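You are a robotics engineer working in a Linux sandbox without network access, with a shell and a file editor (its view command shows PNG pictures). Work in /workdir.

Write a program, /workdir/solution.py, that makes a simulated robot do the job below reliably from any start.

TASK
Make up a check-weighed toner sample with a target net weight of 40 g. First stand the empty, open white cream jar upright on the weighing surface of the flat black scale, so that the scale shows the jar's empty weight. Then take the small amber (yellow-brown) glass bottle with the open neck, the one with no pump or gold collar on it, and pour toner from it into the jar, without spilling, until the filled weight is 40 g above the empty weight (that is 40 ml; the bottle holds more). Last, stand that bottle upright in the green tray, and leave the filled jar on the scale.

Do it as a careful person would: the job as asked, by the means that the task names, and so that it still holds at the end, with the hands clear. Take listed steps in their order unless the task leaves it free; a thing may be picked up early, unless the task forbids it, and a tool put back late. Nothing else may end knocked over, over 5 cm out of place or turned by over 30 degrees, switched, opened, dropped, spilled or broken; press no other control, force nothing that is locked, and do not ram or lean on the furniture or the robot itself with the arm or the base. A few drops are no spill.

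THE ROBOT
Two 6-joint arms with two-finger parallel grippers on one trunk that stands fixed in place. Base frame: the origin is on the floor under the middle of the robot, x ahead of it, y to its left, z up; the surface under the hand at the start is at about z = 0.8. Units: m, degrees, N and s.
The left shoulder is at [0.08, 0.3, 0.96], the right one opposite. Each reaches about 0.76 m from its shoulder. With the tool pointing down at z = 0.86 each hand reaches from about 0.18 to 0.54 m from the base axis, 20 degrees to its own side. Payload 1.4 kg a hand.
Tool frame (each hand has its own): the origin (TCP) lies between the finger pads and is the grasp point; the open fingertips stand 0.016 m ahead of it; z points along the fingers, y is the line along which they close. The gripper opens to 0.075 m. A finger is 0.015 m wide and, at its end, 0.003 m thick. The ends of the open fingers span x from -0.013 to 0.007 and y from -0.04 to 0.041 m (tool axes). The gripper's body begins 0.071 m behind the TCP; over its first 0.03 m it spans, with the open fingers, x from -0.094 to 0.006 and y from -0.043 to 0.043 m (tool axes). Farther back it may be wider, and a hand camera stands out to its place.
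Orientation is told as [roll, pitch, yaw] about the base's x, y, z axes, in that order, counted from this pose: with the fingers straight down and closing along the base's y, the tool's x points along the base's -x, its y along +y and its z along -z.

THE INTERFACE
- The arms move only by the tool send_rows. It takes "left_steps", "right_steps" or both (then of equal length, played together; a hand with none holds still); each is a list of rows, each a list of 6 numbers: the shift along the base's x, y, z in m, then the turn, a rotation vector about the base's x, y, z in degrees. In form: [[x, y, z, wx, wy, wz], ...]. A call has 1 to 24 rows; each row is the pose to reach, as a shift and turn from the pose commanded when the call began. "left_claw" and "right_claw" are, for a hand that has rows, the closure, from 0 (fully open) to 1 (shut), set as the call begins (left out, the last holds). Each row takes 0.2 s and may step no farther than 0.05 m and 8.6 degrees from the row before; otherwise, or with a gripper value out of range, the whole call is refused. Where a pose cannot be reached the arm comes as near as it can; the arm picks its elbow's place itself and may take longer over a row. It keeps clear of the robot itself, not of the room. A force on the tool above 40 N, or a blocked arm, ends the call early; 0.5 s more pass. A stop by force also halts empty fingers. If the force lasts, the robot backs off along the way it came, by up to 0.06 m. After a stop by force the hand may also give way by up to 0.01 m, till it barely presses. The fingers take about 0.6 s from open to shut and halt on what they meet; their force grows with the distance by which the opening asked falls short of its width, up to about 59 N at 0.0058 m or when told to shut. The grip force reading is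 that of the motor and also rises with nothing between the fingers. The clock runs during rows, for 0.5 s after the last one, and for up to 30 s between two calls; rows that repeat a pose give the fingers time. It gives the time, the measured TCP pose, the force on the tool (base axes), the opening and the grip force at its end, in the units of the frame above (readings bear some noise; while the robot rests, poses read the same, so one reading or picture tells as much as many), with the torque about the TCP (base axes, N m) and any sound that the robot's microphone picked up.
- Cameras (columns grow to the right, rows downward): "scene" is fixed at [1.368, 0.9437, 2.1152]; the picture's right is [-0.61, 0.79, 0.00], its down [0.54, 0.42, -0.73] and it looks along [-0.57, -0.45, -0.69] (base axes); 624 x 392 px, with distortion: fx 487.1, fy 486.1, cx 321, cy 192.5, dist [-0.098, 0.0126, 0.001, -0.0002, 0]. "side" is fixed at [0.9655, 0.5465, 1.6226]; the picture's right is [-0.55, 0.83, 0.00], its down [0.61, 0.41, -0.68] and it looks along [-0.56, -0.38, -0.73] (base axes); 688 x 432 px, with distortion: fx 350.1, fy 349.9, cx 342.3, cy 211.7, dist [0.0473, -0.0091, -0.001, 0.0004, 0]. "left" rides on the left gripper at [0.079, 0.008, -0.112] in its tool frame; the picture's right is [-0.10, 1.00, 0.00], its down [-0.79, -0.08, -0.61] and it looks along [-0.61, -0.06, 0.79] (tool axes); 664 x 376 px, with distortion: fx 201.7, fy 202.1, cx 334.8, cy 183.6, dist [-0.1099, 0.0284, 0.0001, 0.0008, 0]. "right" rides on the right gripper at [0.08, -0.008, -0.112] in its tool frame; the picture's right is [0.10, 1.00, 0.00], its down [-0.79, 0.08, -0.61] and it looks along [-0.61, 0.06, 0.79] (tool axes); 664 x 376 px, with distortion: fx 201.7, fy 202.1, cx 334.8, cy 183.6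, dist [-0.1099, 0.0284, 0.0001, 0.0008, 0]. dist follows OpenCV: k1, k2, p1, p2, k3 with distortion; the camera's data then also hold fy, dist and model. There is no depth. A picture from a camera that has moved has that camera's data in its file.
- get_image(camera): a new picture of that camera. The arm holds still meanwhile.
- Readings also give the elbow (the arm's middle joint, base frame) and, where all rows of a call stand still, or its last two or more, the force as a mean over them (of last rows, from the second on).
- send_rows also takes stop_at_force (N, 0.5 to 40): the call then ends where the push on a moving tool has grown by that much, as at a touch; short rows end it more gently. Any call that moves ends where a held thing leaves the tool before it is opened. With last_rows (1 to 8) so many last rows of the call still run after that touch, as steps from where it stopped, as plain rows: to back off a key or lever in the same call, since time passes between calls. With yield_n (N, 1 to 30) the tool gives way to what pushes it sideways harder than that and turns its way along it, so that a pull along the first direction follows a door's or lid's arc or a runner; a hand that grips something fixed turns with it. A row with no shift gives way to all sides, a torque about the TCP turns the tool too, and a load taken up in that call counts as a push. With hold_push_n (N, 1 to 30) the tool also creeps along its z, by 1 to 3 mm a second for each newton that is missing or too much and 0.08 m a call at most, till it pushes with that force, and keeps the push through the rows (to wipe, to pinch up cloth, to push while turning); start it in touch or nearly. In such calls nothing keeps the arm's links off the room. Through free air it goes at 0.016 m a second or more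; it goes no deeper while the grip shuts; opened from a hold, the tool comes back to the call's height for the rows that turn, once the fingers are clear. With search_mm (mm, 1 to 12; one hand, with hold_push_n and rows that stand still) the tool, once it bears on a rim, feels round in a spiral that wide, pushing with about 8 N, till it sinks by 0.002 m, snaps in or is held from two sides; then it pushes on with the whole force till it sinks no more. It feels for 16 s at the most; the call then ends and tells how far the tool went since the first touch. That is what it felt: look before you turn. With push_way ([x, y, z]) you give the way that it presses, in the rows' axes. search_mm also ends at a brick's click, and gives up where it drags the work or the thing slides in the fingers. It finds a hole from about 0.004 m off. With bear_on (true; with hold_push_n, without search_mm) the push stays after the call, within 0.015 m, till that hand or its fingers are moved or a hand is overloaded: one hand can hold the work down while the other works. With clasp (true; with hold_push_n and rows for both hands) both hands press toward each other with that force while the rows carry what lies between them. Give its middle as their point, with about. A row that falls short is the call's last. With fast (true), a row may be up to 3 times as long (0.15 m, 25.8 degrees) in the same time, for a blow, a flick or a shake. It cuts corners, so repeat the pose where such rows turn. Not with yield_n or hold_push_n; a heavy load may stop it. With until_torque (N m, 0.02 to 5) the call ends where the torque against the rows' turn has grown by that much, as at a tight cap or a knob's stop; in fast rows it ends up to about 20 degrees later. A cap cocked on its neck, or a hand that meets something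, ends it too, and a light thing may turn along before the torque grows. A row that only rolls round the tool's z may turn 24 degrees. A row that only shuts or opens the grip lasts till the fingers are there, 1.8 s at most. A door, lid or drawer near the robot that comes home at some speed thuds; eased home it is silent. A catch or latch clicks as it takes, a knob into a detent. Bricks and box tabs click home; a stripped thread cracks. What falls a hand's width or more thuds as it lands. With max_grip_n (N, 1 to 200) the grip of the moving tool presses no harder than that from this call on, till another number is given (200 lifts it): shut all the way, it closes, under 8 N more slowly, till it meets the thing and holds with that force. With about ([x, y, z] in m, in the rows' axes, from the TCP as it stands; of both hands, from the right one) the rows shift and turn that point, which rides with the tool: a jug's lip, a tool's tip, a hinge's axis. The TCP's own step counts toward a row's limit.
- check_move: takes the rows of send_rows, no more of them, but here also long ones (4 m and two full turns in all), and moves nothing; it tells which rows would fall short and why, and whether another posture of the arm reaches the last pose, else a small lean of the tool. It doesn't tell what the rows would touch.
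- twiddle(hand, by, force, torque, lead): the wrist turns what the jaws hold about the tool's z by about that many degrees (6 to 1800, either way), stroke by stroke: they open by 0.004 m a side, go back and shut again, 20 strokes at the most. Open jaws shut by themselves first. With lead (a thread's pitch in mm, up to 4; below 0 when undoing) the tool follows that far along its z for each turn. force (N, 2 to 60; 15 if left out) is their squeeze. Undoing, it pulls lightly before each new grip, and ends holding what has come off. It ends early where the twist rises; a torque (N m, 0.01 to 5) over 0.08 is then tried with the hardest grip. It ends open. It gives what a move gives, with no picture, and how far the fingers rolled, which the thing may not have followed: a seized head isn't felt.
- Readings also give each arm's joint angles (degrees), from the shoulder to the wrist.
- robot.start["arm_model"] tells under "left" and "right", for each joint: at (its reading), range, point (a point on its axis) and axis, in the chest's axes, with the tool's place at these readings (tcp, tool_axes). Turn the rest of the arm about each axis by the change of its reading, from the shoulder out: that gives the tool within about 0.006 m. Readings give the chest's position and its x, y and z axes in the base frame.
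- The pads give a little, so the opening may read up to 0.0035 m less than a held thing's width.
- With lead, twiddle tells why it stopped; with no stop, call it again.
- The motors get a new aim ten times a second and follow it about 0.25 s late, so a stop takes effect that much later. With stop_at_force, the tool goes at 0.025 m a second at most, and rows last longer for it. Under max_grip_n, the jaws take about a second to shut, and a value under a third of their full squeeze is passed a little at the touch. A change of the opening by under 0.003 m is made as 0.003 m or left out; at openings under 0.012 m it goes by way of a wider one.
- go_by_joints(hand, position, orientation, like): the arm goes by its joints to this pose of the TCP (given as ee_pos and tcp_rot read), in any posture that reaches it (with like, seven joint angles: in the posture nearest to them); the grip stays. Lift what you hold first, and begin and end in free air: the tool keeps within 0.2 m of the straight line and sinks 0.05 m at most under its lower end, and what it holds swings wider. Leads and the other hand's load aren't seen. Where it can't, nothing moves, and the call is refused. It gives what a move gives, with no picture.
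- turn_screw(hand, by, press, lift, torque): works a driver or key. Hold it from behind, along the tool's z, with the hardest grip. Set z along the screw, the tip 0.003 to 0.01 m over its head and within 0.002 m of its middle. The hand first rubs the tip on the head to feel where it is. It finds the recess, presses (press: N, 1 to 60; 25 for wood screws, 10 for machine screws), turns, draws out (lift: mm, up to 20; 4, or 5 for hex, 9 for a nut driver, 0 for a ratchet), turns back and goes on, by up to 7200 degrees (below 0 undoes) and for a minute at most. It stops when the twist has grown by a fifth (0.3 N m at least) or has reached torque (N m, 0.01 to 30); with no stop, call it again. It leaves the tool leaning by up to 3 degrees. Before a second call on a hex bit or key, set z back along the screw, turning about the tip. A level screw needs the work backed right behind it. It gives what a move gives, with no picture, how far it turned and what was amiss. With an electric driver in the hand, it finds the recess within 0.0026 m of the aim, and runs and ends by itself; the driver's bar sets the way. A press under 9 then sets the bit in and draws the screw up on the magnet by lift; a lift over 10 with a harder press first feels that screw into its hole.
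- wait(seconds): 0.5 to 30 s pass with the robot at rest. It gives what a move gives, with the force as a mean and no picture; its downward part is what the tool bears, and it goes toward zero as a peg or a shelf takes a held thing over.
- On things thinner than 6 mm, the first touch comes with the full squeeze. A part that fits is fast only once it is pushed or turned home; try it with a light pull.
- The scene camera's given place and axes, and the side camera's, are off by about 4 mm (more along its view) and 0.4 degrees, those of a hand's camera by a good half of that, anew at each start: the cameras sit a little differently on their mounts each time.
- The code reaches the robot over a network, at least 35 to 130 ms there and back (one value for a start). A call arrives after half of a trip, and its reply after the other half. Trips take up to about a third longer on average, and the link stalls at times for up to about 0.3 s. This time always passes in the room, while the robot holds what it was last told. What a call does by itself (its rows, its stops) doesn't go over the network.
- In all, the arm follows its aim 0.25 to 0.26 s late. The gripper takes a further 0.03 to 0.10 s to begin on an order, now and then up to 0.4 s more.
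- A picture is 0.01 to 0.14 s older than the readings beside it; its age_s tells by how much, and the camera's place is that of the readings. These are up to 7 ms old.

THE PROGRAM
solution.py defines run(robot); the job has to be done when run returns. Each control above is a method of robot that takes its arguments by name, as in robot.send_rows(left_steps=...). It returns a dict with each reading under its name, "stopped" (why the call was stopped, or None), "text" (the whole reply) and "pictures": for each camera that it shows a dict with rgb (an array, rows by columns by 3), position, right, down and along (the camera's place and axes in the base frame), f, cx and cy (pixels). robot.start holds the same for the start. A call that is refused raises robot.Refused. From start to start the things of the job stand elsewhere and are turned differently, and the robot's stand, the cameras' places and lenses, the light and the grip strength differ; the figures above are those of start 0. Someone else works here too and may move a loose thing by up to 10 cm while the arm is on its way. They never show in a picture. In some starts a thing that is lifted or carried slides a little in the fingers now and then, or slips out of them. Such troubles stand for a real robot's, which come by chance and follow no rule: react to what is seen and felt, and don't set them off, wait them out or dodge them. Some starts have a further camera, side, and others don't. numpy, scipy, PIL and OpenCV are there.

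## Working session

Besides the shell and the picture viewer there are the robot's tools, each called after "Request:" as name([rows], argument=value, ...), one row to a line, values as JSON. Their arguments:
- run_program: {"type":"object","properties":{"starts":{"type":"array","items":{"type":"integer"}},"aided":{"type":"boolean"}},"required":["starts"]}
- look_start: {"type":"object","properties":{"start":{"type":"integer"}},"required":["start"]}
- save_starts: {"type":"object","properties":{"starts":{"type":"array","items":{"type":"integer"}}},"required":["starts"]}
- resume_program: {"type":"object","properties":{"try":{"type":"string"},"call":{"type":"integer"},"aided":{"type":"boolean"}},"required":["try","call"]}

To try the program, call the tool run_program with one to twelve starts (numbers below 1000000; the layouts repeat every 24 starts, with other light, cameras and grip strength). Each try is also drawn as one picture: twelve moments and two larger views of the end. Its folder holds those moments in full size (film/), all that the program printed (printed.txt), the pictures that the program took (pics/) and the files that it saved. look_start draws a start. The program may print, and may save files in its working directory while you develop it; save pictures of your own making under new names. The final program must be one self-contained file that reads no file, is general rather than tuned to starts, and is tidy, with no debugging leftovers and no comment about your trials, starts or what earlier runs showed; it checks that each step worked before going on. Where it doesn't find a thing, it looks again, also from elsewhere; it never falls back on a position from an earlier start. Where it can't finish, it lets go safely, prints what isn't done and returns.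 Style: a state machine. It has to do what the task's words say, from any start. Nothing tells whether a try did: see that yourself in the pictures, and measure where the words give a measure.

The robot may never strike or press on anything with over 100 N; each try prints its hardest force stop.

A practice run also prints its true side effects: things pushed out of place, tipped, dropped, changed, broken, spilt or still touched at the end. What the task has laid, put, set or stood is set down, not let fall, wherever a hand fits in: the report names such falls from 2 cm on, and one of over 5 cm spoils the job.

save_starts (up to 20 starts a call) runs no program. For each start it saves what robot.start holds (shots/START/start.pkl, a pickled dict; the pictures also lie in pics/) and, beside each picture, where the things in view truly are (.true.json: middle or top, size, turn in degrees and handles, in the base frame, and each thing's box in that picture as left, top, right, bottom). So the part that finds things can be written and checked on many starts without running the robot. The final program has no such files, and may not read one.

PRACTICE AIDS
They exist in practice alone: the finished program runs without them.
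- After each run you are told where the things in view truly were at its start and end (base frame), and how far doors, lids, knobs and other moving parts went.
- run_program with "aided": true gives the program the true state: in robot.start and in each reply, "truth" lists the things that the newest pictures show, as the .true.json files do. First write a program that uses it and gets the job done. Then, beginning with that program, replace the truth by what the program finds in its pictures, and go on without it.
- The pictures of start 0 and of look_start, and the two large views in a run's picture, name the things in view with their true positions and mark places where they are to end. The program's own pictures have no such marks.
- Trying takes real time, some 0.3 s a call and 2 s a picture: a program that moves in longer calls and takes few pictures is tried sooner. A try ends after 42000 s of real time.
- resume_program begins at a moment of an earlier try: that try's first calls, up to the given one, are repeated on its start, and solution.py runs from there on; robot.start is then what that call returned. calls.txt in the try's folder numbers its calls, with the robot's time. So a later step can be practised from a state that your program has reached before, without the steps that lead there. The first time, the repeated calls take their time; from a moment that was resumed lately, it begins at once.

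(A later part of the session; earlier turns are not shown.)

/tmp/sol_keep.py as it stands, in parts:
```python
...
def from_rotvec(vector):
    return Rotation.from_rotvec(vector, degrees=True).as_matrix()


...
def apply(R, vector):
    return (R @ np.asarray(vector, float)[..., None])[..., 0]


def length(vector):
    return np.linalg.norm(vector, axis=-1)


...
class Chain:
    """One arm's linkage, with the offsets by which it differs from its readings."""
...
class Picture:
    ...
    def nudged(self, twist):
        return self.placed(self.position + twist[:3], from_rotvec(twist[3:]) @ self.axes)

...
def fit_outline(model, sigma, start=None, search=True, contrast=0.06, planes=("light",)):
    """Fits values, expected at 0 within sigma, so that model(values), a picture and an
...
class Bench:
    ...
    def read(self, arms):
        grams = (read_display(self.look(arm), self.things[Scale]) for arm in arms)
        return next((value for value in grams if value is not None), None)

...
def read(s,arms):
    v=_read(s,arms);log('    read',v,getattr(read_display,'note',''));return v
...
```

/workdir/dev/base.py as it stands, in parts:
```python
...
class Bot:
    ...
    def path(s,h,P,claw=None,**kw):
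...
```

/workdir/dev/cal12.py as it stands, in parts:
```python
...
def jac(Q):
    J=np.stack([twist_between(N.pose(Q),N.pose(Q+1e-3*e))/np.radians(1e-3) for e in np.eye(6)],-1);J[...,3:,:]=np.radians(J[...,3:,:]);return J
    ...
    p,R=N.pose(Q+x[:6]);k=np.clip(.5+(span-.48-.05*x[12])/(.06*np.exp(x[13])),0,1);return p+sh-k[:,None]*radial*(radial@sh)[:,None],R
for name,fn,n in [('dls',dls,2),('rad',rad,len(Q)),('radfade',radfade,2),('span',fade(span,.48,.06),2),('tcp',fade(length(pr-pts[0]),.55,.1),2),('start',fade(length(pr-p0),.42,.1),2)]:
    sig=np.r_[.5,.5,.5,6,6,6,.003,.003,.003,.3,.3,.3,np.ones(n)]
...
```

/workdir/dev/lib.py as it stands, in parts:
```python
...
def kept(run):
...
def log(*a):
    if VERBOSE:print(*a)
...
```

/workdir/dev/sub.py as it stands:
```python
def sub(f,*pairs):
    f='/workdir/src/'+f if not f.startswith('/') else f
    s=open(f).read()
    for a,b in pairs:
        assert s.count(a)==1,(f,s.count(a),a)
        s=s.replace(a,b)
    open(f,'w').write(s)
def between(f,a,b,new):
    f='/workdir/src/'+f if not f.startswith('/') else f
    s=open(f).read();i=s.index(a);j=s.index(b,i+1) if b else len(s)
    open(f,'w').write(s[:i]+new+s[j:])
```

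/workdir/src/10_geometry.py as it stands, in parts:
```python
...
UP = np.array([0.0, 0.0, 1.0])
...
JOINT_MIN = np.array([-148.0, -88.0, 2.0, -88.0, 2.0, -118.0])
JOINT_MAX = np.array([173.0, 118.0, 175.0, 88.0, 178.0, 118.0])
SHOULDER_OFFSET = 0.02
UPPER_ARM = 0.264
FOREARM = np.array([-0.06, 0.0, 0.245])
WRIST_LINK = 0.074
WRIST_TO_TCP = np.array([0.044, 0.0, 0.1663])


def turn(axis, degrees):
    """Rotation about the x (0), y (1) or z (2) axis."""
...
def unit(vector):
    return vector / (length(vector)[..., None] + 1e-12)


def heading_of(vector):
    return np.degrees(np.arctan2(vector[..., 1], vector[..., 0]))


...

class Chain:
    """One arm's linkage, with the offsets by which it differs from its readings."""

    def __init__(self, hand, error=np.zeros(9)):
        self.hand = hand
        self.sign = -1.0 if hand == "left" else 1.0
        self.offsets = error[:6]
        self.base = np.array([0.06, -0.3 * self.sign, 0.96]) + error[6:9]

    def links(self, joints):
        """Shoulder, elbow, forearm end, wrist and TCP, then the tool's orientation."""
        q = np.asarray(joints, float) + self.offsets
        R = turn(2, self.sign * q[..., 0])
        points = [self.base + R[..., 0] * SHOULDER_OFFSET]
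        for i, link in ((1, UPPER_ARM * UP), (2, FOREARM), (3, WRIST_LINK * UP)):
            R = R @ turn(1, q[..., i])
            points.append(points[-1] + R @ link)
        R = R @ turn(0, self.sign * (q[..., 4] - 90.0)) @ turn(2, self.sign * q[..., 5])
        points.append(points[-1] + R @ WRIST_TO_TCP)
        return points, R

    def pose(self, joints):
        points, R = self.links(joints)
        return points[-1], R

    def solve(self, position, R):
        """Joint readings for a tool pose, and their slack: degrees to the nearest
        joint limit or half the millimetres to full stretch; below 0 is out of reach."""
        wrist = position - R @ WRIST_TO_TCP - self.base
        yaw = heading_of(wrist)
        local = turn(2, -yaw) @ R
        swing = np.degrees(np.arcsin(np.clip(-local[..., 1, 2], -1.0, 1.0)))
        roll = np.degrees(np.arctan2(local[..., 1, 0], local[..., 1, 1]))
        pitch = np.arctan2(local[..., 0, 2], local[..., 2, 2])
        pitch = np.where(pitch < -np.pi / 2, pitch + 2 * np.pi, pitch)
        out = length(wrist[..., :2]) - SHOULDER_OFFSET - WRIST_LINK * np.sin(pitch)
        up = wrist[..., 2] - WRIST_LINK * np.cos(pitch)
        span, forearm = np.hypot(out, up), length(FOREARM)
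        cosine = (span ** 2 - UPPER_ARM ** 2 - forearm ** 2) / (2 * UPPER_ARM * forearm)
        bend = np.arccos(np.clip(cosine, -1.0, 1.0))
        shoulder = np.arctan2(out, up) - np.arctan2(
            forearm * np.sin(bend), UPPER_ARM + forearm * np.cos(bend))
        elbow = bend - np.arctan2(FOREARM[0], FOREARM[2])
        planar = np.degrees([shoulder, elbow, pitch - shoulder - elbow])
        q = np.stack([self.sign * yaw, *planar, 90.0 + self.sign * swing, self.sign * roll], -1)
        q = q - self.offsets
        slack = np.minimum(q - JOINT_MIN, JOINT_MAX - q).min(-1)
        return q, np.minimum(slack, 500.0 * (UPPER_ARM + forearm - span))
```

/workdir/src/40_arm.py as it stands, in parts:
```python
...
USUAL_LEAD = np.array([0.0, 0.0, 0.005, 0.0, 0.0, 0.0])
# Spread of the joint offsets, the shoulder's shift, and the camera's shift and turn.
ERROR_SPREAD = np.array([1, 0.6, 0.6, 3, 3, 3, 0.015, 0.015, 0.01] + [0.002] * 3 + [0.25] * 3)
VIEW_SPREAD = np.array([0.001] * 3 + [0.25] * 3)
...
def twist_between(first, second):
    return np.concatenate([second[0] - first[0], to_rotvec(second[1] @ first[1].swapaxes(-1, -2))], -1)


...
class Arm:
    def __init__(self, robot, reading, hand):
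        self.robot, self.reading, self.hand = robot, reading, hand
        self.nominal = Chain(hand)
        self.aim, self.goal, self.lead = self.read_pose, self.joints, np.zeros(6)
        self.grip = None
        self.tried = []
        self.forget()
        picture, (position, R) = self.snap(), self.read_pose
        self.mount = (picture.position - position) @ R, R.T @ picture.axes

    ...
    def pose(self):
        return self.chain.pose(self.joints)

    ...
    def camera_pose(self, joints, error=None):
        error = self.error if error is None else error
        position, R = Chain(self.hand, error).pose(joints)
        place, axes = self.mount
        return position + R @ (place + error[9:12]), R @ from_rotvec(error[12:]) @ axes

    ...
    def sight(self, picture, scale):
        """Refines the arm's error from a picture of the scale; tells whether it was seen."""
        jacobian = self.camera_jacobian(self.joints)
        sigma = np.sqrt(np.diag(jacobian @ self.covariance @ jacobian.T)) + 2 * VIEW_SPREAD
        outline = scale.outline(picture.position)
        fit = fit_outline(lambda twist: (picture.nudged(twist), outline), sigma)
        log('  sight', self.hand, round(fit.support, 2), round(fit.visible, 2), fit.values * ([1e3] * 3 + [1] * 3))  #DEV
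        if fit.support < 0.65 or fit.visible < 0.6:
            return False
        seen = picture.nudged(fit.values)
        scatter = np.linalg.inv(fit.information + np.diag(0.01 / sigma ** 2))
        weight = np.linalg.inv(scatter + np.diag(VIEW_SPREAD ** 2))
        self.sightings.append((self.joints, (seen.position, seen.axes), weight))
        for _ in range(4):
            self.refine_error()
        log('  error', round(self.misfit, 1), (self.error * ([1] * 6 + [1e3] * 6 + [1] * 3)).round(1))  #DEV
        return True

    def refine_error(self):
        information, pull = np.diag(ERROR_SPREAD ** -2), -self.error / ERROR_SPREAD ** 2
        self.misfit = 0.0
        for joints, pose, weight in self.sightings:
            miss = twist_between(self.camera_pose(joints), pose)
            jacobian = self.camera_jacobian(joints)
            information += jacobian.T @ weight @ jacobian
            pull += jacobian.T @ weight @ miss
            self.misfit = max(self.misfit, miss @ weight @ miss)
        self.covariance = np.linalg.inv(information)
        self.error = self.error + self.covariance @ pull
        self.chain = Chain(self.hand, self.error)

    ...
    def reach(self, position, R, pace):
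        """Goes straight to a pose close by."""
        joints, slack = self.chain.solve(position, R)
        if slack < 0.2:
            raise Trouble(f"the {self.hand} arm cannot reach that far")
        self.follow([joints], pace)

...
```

```bash
cd /workdir/dev && cat > cal13.py <<'EOF'
from lib import *
from scipy.optimize import least_squares
np.set_printoptions(precision=1)
A=pickle.load(open('/tmp/sight.pkl','rb'))
for (run,hand),S in A.items():
    st=pickle.load(open(f"/workdir/shots/{run.split('start')[1]}/start.pkl",'rb'));q0=np.delete(st[f'{hand}_joint angles'],2)
    T=[]
    for s in S:
        if all(length(s['q']-t['q'])>12 for t in T):T.append(s)
    S=T
    Q=np.array([s['q'] for s in S]);P=np.array([s['pose'][0] for s in S]);RR=np.array([s['pose'][1] for s in S]);mount=S[0]['mount']
    W=np.array([np.linalg.cholesky(np.linalg.inv(np.linalg.inv(s['info'])+np.diag(VIEW_SPREAD**2))).T for s in S])
    N=Chain(hand);p0=N.pose(q0)[0]
    for ss in (1e-4,1):
        sig=np.r_[.5,.5,.5,6,6,6,.003,.003,.003,.3,.3,.3,np.ones(len(Q))*ss]
        def model(x):
            sh=p0-N.pose(q0+x[:6])[0];p,R=N.pose(Q+x[:6]);p=p+(x[12:,None]+1)*sh
            return p+R@(mount[0]+x[6:9]),R@from_rotvec(x[9:12])@mount[1]
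        r=least_squares(lambda z:np.r_[apply(W,twist_between(model(z*sig),(P,RR))).ravel(),z],np.zeros(len(sig)));x=r.x*sig
        print(run,hand,len(S),'chi',round((r.fun[:6*len(S)]**2).sum(),1),round(2*r.cost,1),x[:6],x[6:9]*1e3,'shift',(p0-N.pose(q0+x[:6])[0])*1e3)
    if length(p0-N.pose(q0+x[:6])[0])>.014 and '6' not in run:
        for i in np.argsort(Q[:,2]):print('    ',round(x[12+i]+1,2),Q[i].round(),S[i]['held'])
EOF
python cal13.py
```

```text
011_start6 left 6 chi 237.1 272.6 [ 1.6 -0.1 -1.9 11.6 -0.5  2. ] [-4.   1.2 -0.8] shift [ 37.    8.7 -18.8]
011_start6 left 6 chi 53.9 62.3 [-0.1  0.4  0.7  7.9 -1.   0.5] [-2.8  0.   2.4] shift [36.9  2.6 -5. ]
011_start1 left 7 chi 11.5 13.5 [-0.   0.2  0.  -0.8 -0.5  5.6] [0.2 0.2 2. ] shift [-3.3  5.4  1.9]
011_start1 left 7 chi 7.9 10.4 [ 0.   0.2  0.  -0.8 -0.4  5.6] [0.2 0.4 2.4] shift [-3.2  5.7  1.8]
011_start1 right 13 chi 161.1 166.9 [ 0.4 -0.4  0.4 -1.1  0.8 -0.4] [-0.9  1.8 -5.1] shift [-3.2  0.  -0.1]
011_start1 right 13 chi 121.1 133.5 [ 0.4 -0.4  0.4 -1.3  0.7 -0.4] [-0.8  1.1 -4.3] shift [-3.8 -0.1  0.2]
011_start8 left 7 chi 20.5 22.8 [ 0.4  0.3 -0.1 -0.1  0.7  0.5] [ 0.4  0.1 -0.7] shift [-0.6  0.6  1.4]
011_start8 left 7 chi 15.1 19.8 [ 0.5  0.2  0.2 -0.3  0.8  0.7] [ 0.4  0.1 -1. ] shift [-0.   1.3  2.2]
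011_start8 right 7 chi 17.6 26.0 [ 0.5 -0.1  0.   1.8 -0.3 -1.8] [-1.1  0.8  7.5] shift [ 7.5 -2.3 -2.1]
011_start8 right 7 chi 14.0 22.4 [ 0.5 -0.1 -0.3  2.1 -0.4 -1.8] [-0.9  0.7  7.2] shift [ 6.8 -2.5 -3.5]
011_start21 left 5 chi 43.2 49.8 [ 0.4  0.5 -0.2 -0.2 -0.9  2.4] [1.6 0.3 4.4] shift [-1.4  6.7  2.3]
011_start21 left 5 chi 29.3 37.6 [ 0.5  0.7  0.1 -0.6 -0.8  2.4] [0.8 1.  4.3] shift [-1.2  7.3  4.8]
011_start21 right 6 chi 17.3 18.4 [ 0.1  0.  -0.1  0.6 -0.2  3. ] [ 0.6 -0.7 -1.8] shift [-0.2 -4.5 -0.3]
011_start21 right 6 chi 11.1 12.9 [ 0.1 -0.1  0.2  0.4 -0.2  3. ] [ 0.1 -0.7 -1.8] shift [ 0.1 -5.1  0.2]
```

```bash
cd /workdir/dev && python - <<'EOF'
s=open('cal12.py').read()
i=s.index("for name,fn,n in [");j=s.index("\n",i)
new='''def clipped(order,at,lam=1e-3):
    def f(x,sh):
        J=jac(Q+at*x[:6]);dq=apply(J.swapaxes(1,2)@np.linalg.inv(J@J.swapaxes(1,2)+(lam*np.exp(x[13]))**2*np.eye(6)),np.r_[sh,0,0,0]);dq=dq/np.maximum(1,np.linalg.norm(dq,order,axis=1)/(.2*np.exp(x[12])))[:,None]
        return N.pose(Q+x[:6]+np.degrees(dq))
    return f
for name,fn,n in [((o,a,l),clipped(o,a,l),2) for o in (2,np.inf) for a in (0,1) for l in (1e-3,.02)]:'''
open('cal14.py','w').write(s[:i]+new+s[j:])
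EOF
python cal14.py
```

```text
(2, 0, 0.001) chi 79.2 94.8 [ 0.5  -0.04  1.62  7.65 -0.56  0.83] [-3.82  0.17 -1.58] [ 0.12 -0.04]
(2, 0, 0.02) chi 80.0 97.7 [ 0.51 -0.04  1.62  7.66 -0.55  0.83] [-3.83  0.18 -1.64] [ 0.12 -1.4 ]
(2, 1, 0.001) chi 79.2 89.8 [ 0.5   0.41  1.03  7.7  -0.82  0.75] [-4.09 -0.18 -2.12] [ 0.02 -0.06]
(2, 1, 0.02) chi 80.8 93.3 [ 0.5   0.43  0.98  7.72 -0.82  0.74] [-4.11 -0.17 -2.14] [ 0.01 -1.47]
(inf, 0, 0.001) chi 70.9 84.4 [ 0.43  0.01  1.46  7.74 -0.6   0.85] [-3.8   0.06 -1.2 ] [-0.16 -0.02]
(inf, 0, 0.02) chi 71.8 86.7 [ 0.45  0.01  1.46  7.73 -0.59  0.85] [-3.83  0.09 -1.25] [-0.16 -1.13]
(inf, 1, 0.001) chi 62.2 71.4 [ 0.4   0.39  0.96  7.74 -0.89  0.81] [-4.1  -0.24 -1.45] [-0.29 -0.04]
(inf, 1, 0.02) chi 63.3 74.4 [ 0.41  0.39  0.97  7.72 -0.88  0.82] [-4.12 -0.22 -1.48] [-0.29 -1.35]
```

```bash
cd /workdir/dev && python - <<'EOF'
from sub import *
between('10_geometry.py','class Chain:',None,'''class Chain:
    """One arm's linkage. It differs from its readings by offsets of the joints and by a
    shift, which fades as the arm stretches, since the elbow has only so much play."""

    def __init__(self, hand, offsets=np.zeros(6), shift=np.zeros(3)):
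        self.offsets, self.shift = offsets, shift
        self.sign = -1.0 if hand == "left" else 1.0
        self.base = np.array([0.06, -0.3 * self.sign, 0.96])

    def unshifted(self, joints):
        q = np.asarray(joints, float) + self.offsets
        R = turn(2, self.sign * q[..., 0])
        points = [self.base + R[..., 0] * SHOULDER_OFFSET]
        for i, link in ((1, UPPER_ARM * UP), (2, FOREARM), (3, WRIST_LINK * UP)):
            R = R @ turn(1, q[..., i])
            points.append(points[-1] + R @ link)
        R = R @ turn(0, self.sign * (q[..., 4] - 90.0)) @ turn(2, self.sign * q[..., 5])
        return points + [points[-1] + R @ WRIST_TO_TCP], R

    def shift_at(self, points):
        shoulder, elbow, forearm = points[:3]
        outward = unit(forearm - shoulder)
        give = ELBOW_PLAY * length(np.cross(elbow - shoulder, outward))
        return np.minimum(give / (np.abs(outward @ self.shift) + 1e-9), 1.0)[..., None] * self.shift

    def links(self, joints):
        """Shoulder, elbow, forearm end, wrist and TCP, then the tool's orientation."""
        points, R = self.unshifted(joints)
        return np.array(points) + self.shift_at(points), R

    def pose(self, joints):
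        points, R = self.links(joints)
        return points[-1], R

    def solve(self, position, R):
        """Joint readings for a tool pose, and their slack: degrees to the nearest
        joint limit or half the millimetres to full stretch; below 0 is out of reach."""
        joints, slack = self.solve_unshifted(position, R)
        for _ in range(3 if self.shift.any() else 0):
            joints, slack = self.solve_unshifted(position - self.shift_at(self.unshifted(joints)[0]), R)
        return joints, slack

    def solve_unshifted(self, position, R):
        wrist = position - R @ WRIST_TO_TCP - self.base
        yaw = heading_of(wrist)
        local = turn(2, -yaw) @ R
        swing = np.degrees(np.arcsin(np.clip(-local[..., 1, 2], -1.0, 1.0)))
        roll = np.degrees(np.arctan2(local[..., 1, 0], local[..., 1, 1]))
        pitch = np.arctan2(local[..., 0, 2], local[..., 2, 2])
        pitch = np.where(pitch < -np.pi / 2, pitch + 2 * np.pi, pitch)
        out = length(wrist[..., :2]) - SHOULDER_OFFSET - WRIST_LINK * np.sin(pitch)
        up = wrist[..., 2] - WRIST_LINK * np.cos(pitch)
        span, forearm = np.hypot(out, up), length(FOREARM)
        cosine = (span ** 2 - UPPER_ARM ** 2 - forearm ** 2) / (2 * UPPER_ARM * forearm)
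        bend = np.arccos(np.clip(cosine, -1.0, 1.0))
        shoulder = np.arctan2(out, up) - np.arctan2(
            forearm * np.sin(bend), UPPER_ARM + forearm * np.cos(bend))
        elbow = bend - np.arctan2(FOREARM[0], FOREARM[2])
        planar = np.degrees([shoulder, elbow, pitch - shoulder - elbow])
        q = np.stack([self.sign * yaw, *planar, 90.0 + self.sign * swing, self.sign * roll], -1)
        q = q - self.offsets
        slack = np.minimum(q - JOINT_MIN, JOINT_MAX - q).min(-1)
        return q, np.minimum(slack, 500.0 * (UPPER_ARM + forearm - span))


''')
sub('10_geometry.py',("WRIST_TO_TCP = np.array([0.044, 0.0, 0.1663])\n","WRIST_TO_TCP = np.array([0.044, 0.0, 0.1663])\nELBOW_PLAY = math.radians(7.5)\n"))
EOF
cat > cal15.py <<'EOF'
import lib
from lib import *
from scipy.optimize import least_squares
np.set_printoptions(precision=1)
A=pickle.load(open('/tmp/sight.pkl','rb'))
A['011_start6','left']=[s for s in pickle.load(open('/tmp/sight6.pkl','rb')) if s['tag']=='wait' and s['sup']>.8][:-1]+A['011_start6','left'][1:6]
for (run,hand),S in A.items():
    st=pickle.load(open(f"/workdir/shots/{run.split('start')[1]}/start.pkl",'rb'));q0=np.delete(st[f'{hand}_joint angles'],2)
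    T=[]
    for s in S:
        if all(length(s['q']-t['q'])>12 for t in T) and ('6' in run or 'calib' in s['tag'] or 'find' in s['tag']):T.append(s)
    S=T
    Q=np.array([s['q'] for s in S]);P=np.array([s['pose'][0] for s in S]);RR=np.array([s['pose'][1] for s in S]);mount=S[0]['mount']
    W=np.array([np.linalg.cholesky(np.linalg.inv(np.linalg.inv(s['info'])+np.diag(VIEW_SPREAD**2))).T for s in S])
    N=Chain(hand);p0=N.pose(q0)[0]
    for ss,play in [(.0005,7.5),(.003,7.5),(.015,7.5)]+([(.003,p) for p in(5,6,7,8,9)] if '6' in run else []):
        lib.ELBOW_PLAY=np.radians(play)
        sig=np.r_[.5,.5,.5,4,4,4,ss,ss,ss,.003,.003,.003,.3,.3,.3]
        def model(x):
            p,R=Chain(hand,x[:6],p0-N.pose(q0+x[:6])[0]+x[6:9]).pose(Q)
            return p+R@(mount[0]+x[9:12]),R@from_rotvec(x[12:])@mount[1]
        r=least_squares(lambda z:np.r_[apply(W,twist_between(model(z*sig),(P,RR))).ravel(),z],np.zeros(len(sig)));x=r.x*sig
        print(run,hand,len(S),ss,play,'chi',round((r.fun[:6*len(S)]**2).sum(),1),'evid',round(2*r.cost+np.linalg.slogdet(r.jac.T@r.jac)[1],1),x[:6],x[6:12]*1e3)
EOF
python cal15.py
```

```text
011_start6 left 12 0.0005 7.5 chi 68.4 evid 130.8 [ 0.3  0.5 -0.   8.7 -1.   1.1] [ 0.2  1.3 -0.1 -3.7 -0.1  0.7]
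011_start6 left 12 0.003 7.5 chi 36.1 evid 104.5 [ 0.6  0.9 -0.   8.4 -0.9  1. ] [ 4.   5.8  0.5 -3.3 -1.  -0.7]
011_start6 left 12 0.015 7.5 chi 33.5 evid 106.3 [ 0.7  0.9 -0.1  8.4 -0.9  0.9] [ 6.4  6.8  0.3 -3.1 -1.1 -1.1]
011_start6 left 12 0.003 5 chi 52.2 evid 132.4 [ 0.5  1.3 -1.1  8.7 -0.8  1. ] [ 3.6  6.8 -2.9 -4.7 -0.8 -1.3]
011_start6 left 12 0.003 6 chi 41.8 evid 115.7 [ 0.6  1.1 -0.7  8.5 -0.8  1. ] [ 3.8  6.5 -1.5 -4.1 -0.9 -1.2]
011_start6 left 12 0.003 7 chi 37.0 evid 106.5 [ 0.6  1.  -0.2  8.4 -0.9  1. ] [ 3.9  6.1 -0.2 -3.6 -1.  -0.9]
011_start6 left 12 0.003 8 chi 36.0 evid 103.5 [ 0.7  0.8  0.1  8.3 -0.9  1. ] [ 4.2  5.4  1.  -3.1 -1.  -0.6]
011_start6 left 12 0.003 9 chi 38.3 evid 105.1 [ 0.7  0.6  0.5  8.3 -1.   0.9] [ 4.5  4.6  2.  -2.6 -1.  -0.4]
011_start1 left 6 0.0005 7.5 chi 10.7 evid 52.3 [-0.1  0.2  0.  -0.8 -0.5  5.5] [-0.1  0.1 -0.2  0.2  0.2  1.9]
011_start1 left 6 0.003 7.5 chi 8.7 evid 54.4 [-0.3  0.2  0.1 -0.9 -0.5  5.3] [-1.2  0.2 -1.8 -0.4  0.3  0.8]
011_start1 left 6 0.015 7.5 chi 8.5 evid 62.6 [-0.3  0.1  0.1 -0.9 -0.5  5.2] [-1.5  0.1 -2.3 -0.5  0.4  0.4]
011_start1 right 7 0.0005 7.5 chi 11.2 evid 55.9 [ 0.4 -0.2  0.2 -1.   0.9 -0.5] [-0.3 -0.3 -0.1  0.   1.8 -5.1]
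011_start1 right 7 0.003 7.5 chi 7.3 evid 55.4 [ 0.2  0.1  0.1 -1.3  0.9 -0.8] [-2.3 -1.9 -0.7 -0.8  2.  -4.6]
011_start1 right 7 0.015 7.5 chi 7.3 evid 63.2 [ 0.1  0.2  0.1 -1.4  0.9 -0.8] [-2.9 -2.2 -0.7 -0.9  2.  -4.4]
011_start8 left 6 0.0005 7.5 chi 13.9 evid 56.4 [ 0.5  0.2  0.1 -0.3  0.9  0.5] [-0.3  0.  -0.2  0.2 -0.5 -0.7]
011_start8 left 6 0.003 7.5 chi 8.9 evid 55.2 [-0.1  0.   0.2 -0.3  0.8  0. ] [-3.7  0.4 -1.1 -0.2 -0.3 -1.3]
011_start8 left 6 0.015 7.5 chi 8.0 evid 61.7 [-0.3 -0.   0.3 -0.3  0.7 -0.2] [-5.5  0.6 -1.  -0.3 -0.3 -1. ]
011_start8 right 6 0.0005 7.5 chi 11.0 evid 55.9 [ 0.3 -0.2 -0.1  1.9 -0.5 -1.8] [-0.1 -0.1 -0.3 -1.1  0.6  7. ]
011_start8 right 6 0.003 7.5 chi 10.6 evid 57.7 [ 0.1 -0.1 -0.1  1.9 -0.5 -2. ] [-0.7 -0.4 -2.2 -1.7  0.7  5.3]
011_start8 right 6 0.015 7.5 chi 11.0 evid 65.9 [ 0.1 -0.1 -0.2  1.9 -0.5 -2. ] [-0.7 -0.4 -2.7 -1.8  0.8  4.8]
011_start21 left 5 0.0005 7.5 chi 41.0 evid 84.9 [ 0.4  0.5 -0.2 -0.3 -0.9  2.3] [-0.3  0.2 -0.4  1.3  0.2  4.2]
011_start21 left 5 0.003 7.5 chi 30.5 evid 76.5 [-0.1  0.5  0.3 -0.7 -1.   2. ] [-4.  -0.7 -3.8 -0.3  0.2  1.7]
011_start21 left 5 0.015 7.5 chi 28.3 evid 79.5 [-0.4  0.2  0.5 -0.7 -1.1  1.7] [-6.6 -2.5 -5.5 -1.   0.3  0.1]
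011_start21 right 6 0.0005 7.5 chi 16.8 evid 57.9 [ 0.1 -0.  -0.   0.6 -0.2  3. ] [ 0.1  0.2  0.1  0.6 -0.7 -1.8]
011_start21 right 6 0.003 7.5 chi 14.6 evid 59.9 [ 0.1 -0.2  0.1  0.6 -0.1  3. ] [ 0.8  1.6  0.4  0.6 -0.9 -1.8]
011_start21 right 6 0.015 7.5 chi 14.4 evid 68.1 [ 0.1 -0.2  0.2  0.6 -0.1  3. ] [ 0.9  1.9  0.5  0.6 -0.9 -1.8]
```

```bash
cd /workdir/dev && python - <<'EOF'
from sub import *
between('10_geometry.py','class Chain:','    def unshifted','''class Chain:
    """One arm's linkage. It differs from its readings by offsets of its joints and its base.
    A shift makes up for the joints' offsets in the home posture; near full stretch it fades."""

    def __init__(self, hand, error=np.zeros(9), home=np.zeros(6)):
        self.sign = -1.0 if hand == "left" else 1.0
        self.offsets = error[:6]
        self.base = np.array([0.06, -0.3 * self.sign, 0.96]) + error[6:9]
        self.shift = self.unshifted(home - self.offsets)[0][-1] - self.unshifted(home)[0][-1]

''')
sub('10_geometry.py',("math.radians(7.5)","math.radians(8.0)"))
sub('40_arm.py',
("# Spread of the joint offsets, the shoulder's shift, and the camera's shift and turn.\nERROR_SPREAD = np.array([1, 0.6, 0.6, 3, 3, 3, 0.015, 0.015, 0.01] + [0.002] * 3 + [0.25] * 3)",
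 "# Spread of the offsets of the joints and the base, and of the camera's shift and turn.\nERROR_SPREAD = np.array([1, 0.6, 0.6, 4, 2, 3.5, 0.015, 0.015, 0.004, 0.002, 0.002, 0.0035, 0.25, 0.25, 0.25])"),
("self.aim, self.goal, self.lead = self.read_pose, self.joints, np.zeros(6)\n        self.grip = None","self.home = self.joints\n        self.aim, self.goal, self.lead = self.read_pose, self.home, np.zeros(6)\n        self.grip = None"),
("Chain(self.hand, error).pose(joints)","Chain(self.hand, error, self.home).pose(joints)"),
("self.chain = Chain(self.hand, self.error)","self.chain = Chain(self.hand, self.error, self.home)"),
('''        sigma = np.sqrt(np.diag(jacobian @ self.covariance @ jacobian.T)) + 2 * VIEW_SPREAD
        outline = scale.outline(picture.position)
        fit = fit_outline(lambda twist: (picture.nudged(twist), outline), sigma)
        log('  sight', self.hand, round(fit.support, 2), round(fit.visible, 2), fit.values * ([1e3] * 3 + [1] * 3))  #DEV
''','''        spread = np.linalg.cholesky(jacobian @ self.covariance @ jacobian.T + np.diag(3 * VIEW_SPREAD) ** 2)
        outline = scale.outline(picture.position)
        fit = fit_outline(lambda values: (picture.nudged(spread @ values), outline), np.ones(6))
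        log('  sight', self.hand, round(fit.support, 2), round(fit.visible, 2), spread @ fit.values * ([1e3] * 3 + [1] * 3))  #DEV
'''),
('''        seen = picture.nudged(fit.values)
        scatter = np.linalg.inv(fit.information + np.diag(0.01 / sigma ** 2))
''','''        seen = picture.nudged(spread @ fit.values)
        scatter = spread @ np.linalg.inv(fit.information + 0.01 * np.eye(6)) @ spread.T
'''))
EOF
cat layouts.py | head -40; cat show.py; cat fake.py; python - <<'EOF'
import sys;sys.path.insert(0,'/workdir/dev')
from lib import *
for r in ['011_start1','011_start8','011_start21']:
    print(r,[(i,d['tag'],d['hand']) for i,d in enumerate(kept(r))][:32])
EOF
```

```text
import json,glob,numpy as np
def layout(s):
    out={'others':[]};seen=set()
    for f in glob.glob(f'/workdir/shots/{s%24}/pics/*.true.json')+glob.glob(f'/workdir/shots/{s%24+24}/pics/*.true.json'):
        for t in json.load(open(f))['things']:
            n=t['name']
            if n=='cream jar' and (('jar' not in out) or t['centre'][1]>out['jar'][1]): out['jar']=np.array(t['centre'])*[1,1,0]+[0,0,.8]
            if n=='perfume bottle' and t['foot_top_z'][0]<0.802: out['bottle']=np.array(t['centre'])*[1,1,0]+[0,0,.8]
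            if n=='check scale pan':
                out['pan']=np.array(t['top']);out['yaw']=y=t['yaw'];out['scale']=out['pan']-0.018*np.array([-np.sin(np.radians(y)),np.cos(np.radians(y)),0])
            if n=='green pass tray': out['tray']=np.array(t['top']);out['trayyaw']=t['yaw']
    return out
from lib import *
import re
K=kept(sys.argv[1]);pat=re.compile(sys.argv[2]);cols=int(sys.argv[3]) if len(sys.argv)>3 else 2
ims=[]
for i,d in enumerate(K):
    if pat.search(d['tag']) or pat.fullmatch(str(i)):
        im=cv2.imdecode(d['img'],1)[:,:,::-1].copy();cv2.putText(im,f"{i} {d['tag']}",(5,15),0,.5,(0,255,255));ims.append(im)
sheet(ims[:12],cols,'view/a.png')
# crude offline robot: perfect arms, still pictures; catches coding errors
import sys,os,pickle,json,glob,numpy as np
os.makedirs('/tmp/fk',exist_ok=True);sys.path.insert(0,'/workdir/dev');os.chdir('/tmp/fk')
exec(open('/workdir/solution.py').read())
from layouts import layout
n=int(sys.argv[1]);L=layout(n)
TRUTH.update({Scale:Scale(at_height(L['scale'],.8),turn(2,L['yaw'])),Jar:Jar(L['jar']),Bottle:Bottle(L['bottle']),Tray:Tray(at_height(L['tray'],.8),turn(2,L['trayyaw']))})
keep=lambda *a,**k:None
class Fake:
    class Refused(Exception):pass
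    def __init__(s):
        s.start=pickle.load(open(f'/workdir/shots/{n}/start.pkl','rb'));s.r=dict(s.start);s.aim={};s.held={};s.tilt=0
        for h in HANDS:s.aim[h]=np.array(s.r[h+'_ee_pos']),Rotation.from_euler('xyz',s.r[h+'_tcp_rot'],degrees=True).as_matrix()@FINGERS_DOWN
    def get_image(s,camera):return s.start
    def check_move(s,**k):return {}
    def wait(s,seconds):s.r['t']+=seconds;return dict(s.r)
    def send_rows(s,**k):
        for h in HANDS:
            if h+'_steps' in k:
                rows=np.array(k[h+'_steps']);assert len(rows)<=24;Rs=from_rotvec(np.r_[np.zeros((1,3)),rows[:,3:]])
                assert length(np.diff(np.r_[np.zeros((1,3)),rows[:,:3]],axis=0)).max()<.05 and length(to_rotvec(Rs[1:]@Rs[:-1].swapaxes(1,2))).max()<8.6
                p,R=s.aim[h]=s.aim[h][0]+rows[-1,:3],Rs[-1]@s.aim[h][1];c=k.get(h+'_claw')
                if c==1:
                    kind=min((Jar,Bottle),key=lambda k:length(TRUTH[k].foot-p));s.held[h]=TRUTH[kind].seen_from(p,R);s.r[h+'_finger_gap']=2*kind.RADIUS-.002
                if c==0:s.held.pop(h,None);s.r[h+'_finger_gap']=.075
                if h in s.held:
                    t=s.held[h].carried_by(p,R);floor=.818 if TRUTH[Scale].distance(at_height(t.foot,.81))<0 else .802
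                    p=p+UP*max(0,floor-t.foot[2]);TRUTH[type(t)]=s.held[h].carried_by(p,R);s.tilt=max(s.tilt,t.tilt)
                s.r[h+'_ee_pos']=p;s.r[h+'_tcp_rot']=Rotation.from_matrix(R@FINGERS_DOWN).as_euler('xyz',degrees=True);s.r['t']=round(s.r['t']+.6+.2*len(rows),1)
        return dict(s.r)
robot=Fake()
def sight(s,p,sc):s.sightings.append((s.joints,));return True
Arm.sight=sight
refit=lambda p,t,*a:type(t)(TRUTH[type(t)].foot,t.axes)
read_display=lambda p,s:40+int(max(0,robot.tilt-73)*1.8)
import time;t=time.time();run(robot);print(n,'sim',robot.r['t'],'cpu',round(time.time()-t))
011_start1 [(0, 'find_scale/find', 'scene'), (1, 'find_scale/find', 'side'), (2, 'find_scale/find', 'left'), (3, 'find_scale/find', 'right'), (4, 'calibrate', 'left'), (5, 'calibrate', 'left'), (6, 'calibrate', 'left'), (7, 'calibrate', 'left'), (8, 'calibrate', 'left'), (9, 'calibrate', 'left'), (10, 'calibrate', 'right'), (11, 'calibrate', 'right'), (12, 'calibrate', 'right'), (13, 'calibrate', 'right'), (14, 'calibrate', 'right'), (15, 'calibrate', 'right'), (16, 'find_things/find', 'scene'), (17, 'find_things/find', 'side'), (18, 'find_things/find', 'left'), (19, 'find_things/find', 'scene'), (20, 'find_things/find', 'side'), (21, 'find_things/find', 'left'), (22, 'find_things/find', 'scene'), (23, 'find_things/find', 'side'), (24, 'find_things/find', 'right'), (25, 'pick_jar/pick/track/track', 'left'), (26, 'pick_jar/pick/track/track', 'left'), (27, 'find_things/find', 'scene'), (28, 'find_things/find', 'side'), (29, 'find_things/find', 'right'), (30, 'pick_jar/pick/track/track', 'right'), (31, 'pick_jar/pick/track/track', 'right')]
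011_start8 [(0, 'find_scale/find', 'scene'), (1, 'find_scale/find', 'side'), (2, 'find_scale/find', 'left'), (3, 'find_scale/find', 'right'), (4, 'calibrate', 'left'), (5, 'calibrate', 'left'), (6, 'calibrate', 'left'), (7, 'calibrate', 'left'), (8, 'calibrate', 'left'), (9, 'calibrate', 'left'), (10, 'calibrate', 'right'), (11, 'calibrate', 'right'), (12, 'calibrate', 'right'), (13, 'calibrate', 'right'), (14, 'calibrate', 'right'), (15, 'calibrate', 'right'), (16, 'calibrate', 'right'), (17, 'find_things/find', 'scene'), (18, 'find_things/find', 'side'), (19, 'find_things/find', 'left'), (20, 'find_things/find', 'scene'), (21, 'find_things/find', 'side'), (22, 'find_things/find', 'left'), (23, 'find_things/find', 'scene'), (24, 'find_things/find', 'side'), (25, 'find_things/find', 'left'), (26, 'pick_jar/pick/track/track', 'left'), (27, 'pick_jar/pick/track/track', 'left'), (28, 'pick_jar/pick/track/track', 'left'), (29, 'pick_jar/pick/track/track', 'left'), (30, 'place_jar/place/confirm', 'left'), (31, 'place_jar/place/confirm', 'scene')]
011_start21 [(0, 'find_scale/find', 'scene'), (1, 'find_scale/find', 'side'), (2, 'find_scale/find', 'left'), (3, 'find_scale/find', 'right'), (4, 'calibrate', 'left'), (5, 'calibrate', 'left'), (6, 'calibrate', 'left'), (7, 'calibrate', 'left'), (8, 'calibrate', 'left'), (9, 'calibrate', 'left'), (10, 'calibrate', 'right'), (11, 'calibrate', 'right'), (12, 'calibrate', 'right'), (13, 'calibrate', 'right'), (14, 'calibrate', 'right'), (15, 'calibrate', 'right'), (16, 'find_things/find', 'scene'), (17, 'find_things/find', 'side'), (18, 'find_things/find', 'right'), (19, 'find_things/find', 'scene'), (20, 'find_things/find', 'side'), (21, 'find_things/find', 'left'), (22, 'find_things/find', 'scene'), (23, 'find_things/find', 'side'),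 (24, 'find_things/find', 'right'), (25, 'pick_jar/pick/track/track', 'right'), (26, 'pick_jar/pick/track/track', 'right'), (27, 'pick_jar/pick/track/track', 'right'), (28, 'pick_jar/pick/track/track', 'right'), (29, 'place_jar/place/confirm', 'right'), (30, 'place_jar/place/confirm', 'scene'), (31, 'place_jar/place/confirm', 'side')]
```

```bash
cd /workdir && python dev/show.py 011_start8 '^(0|1|4|5|6|11|12|13|14)$' 3
```

```text
(no output)
```

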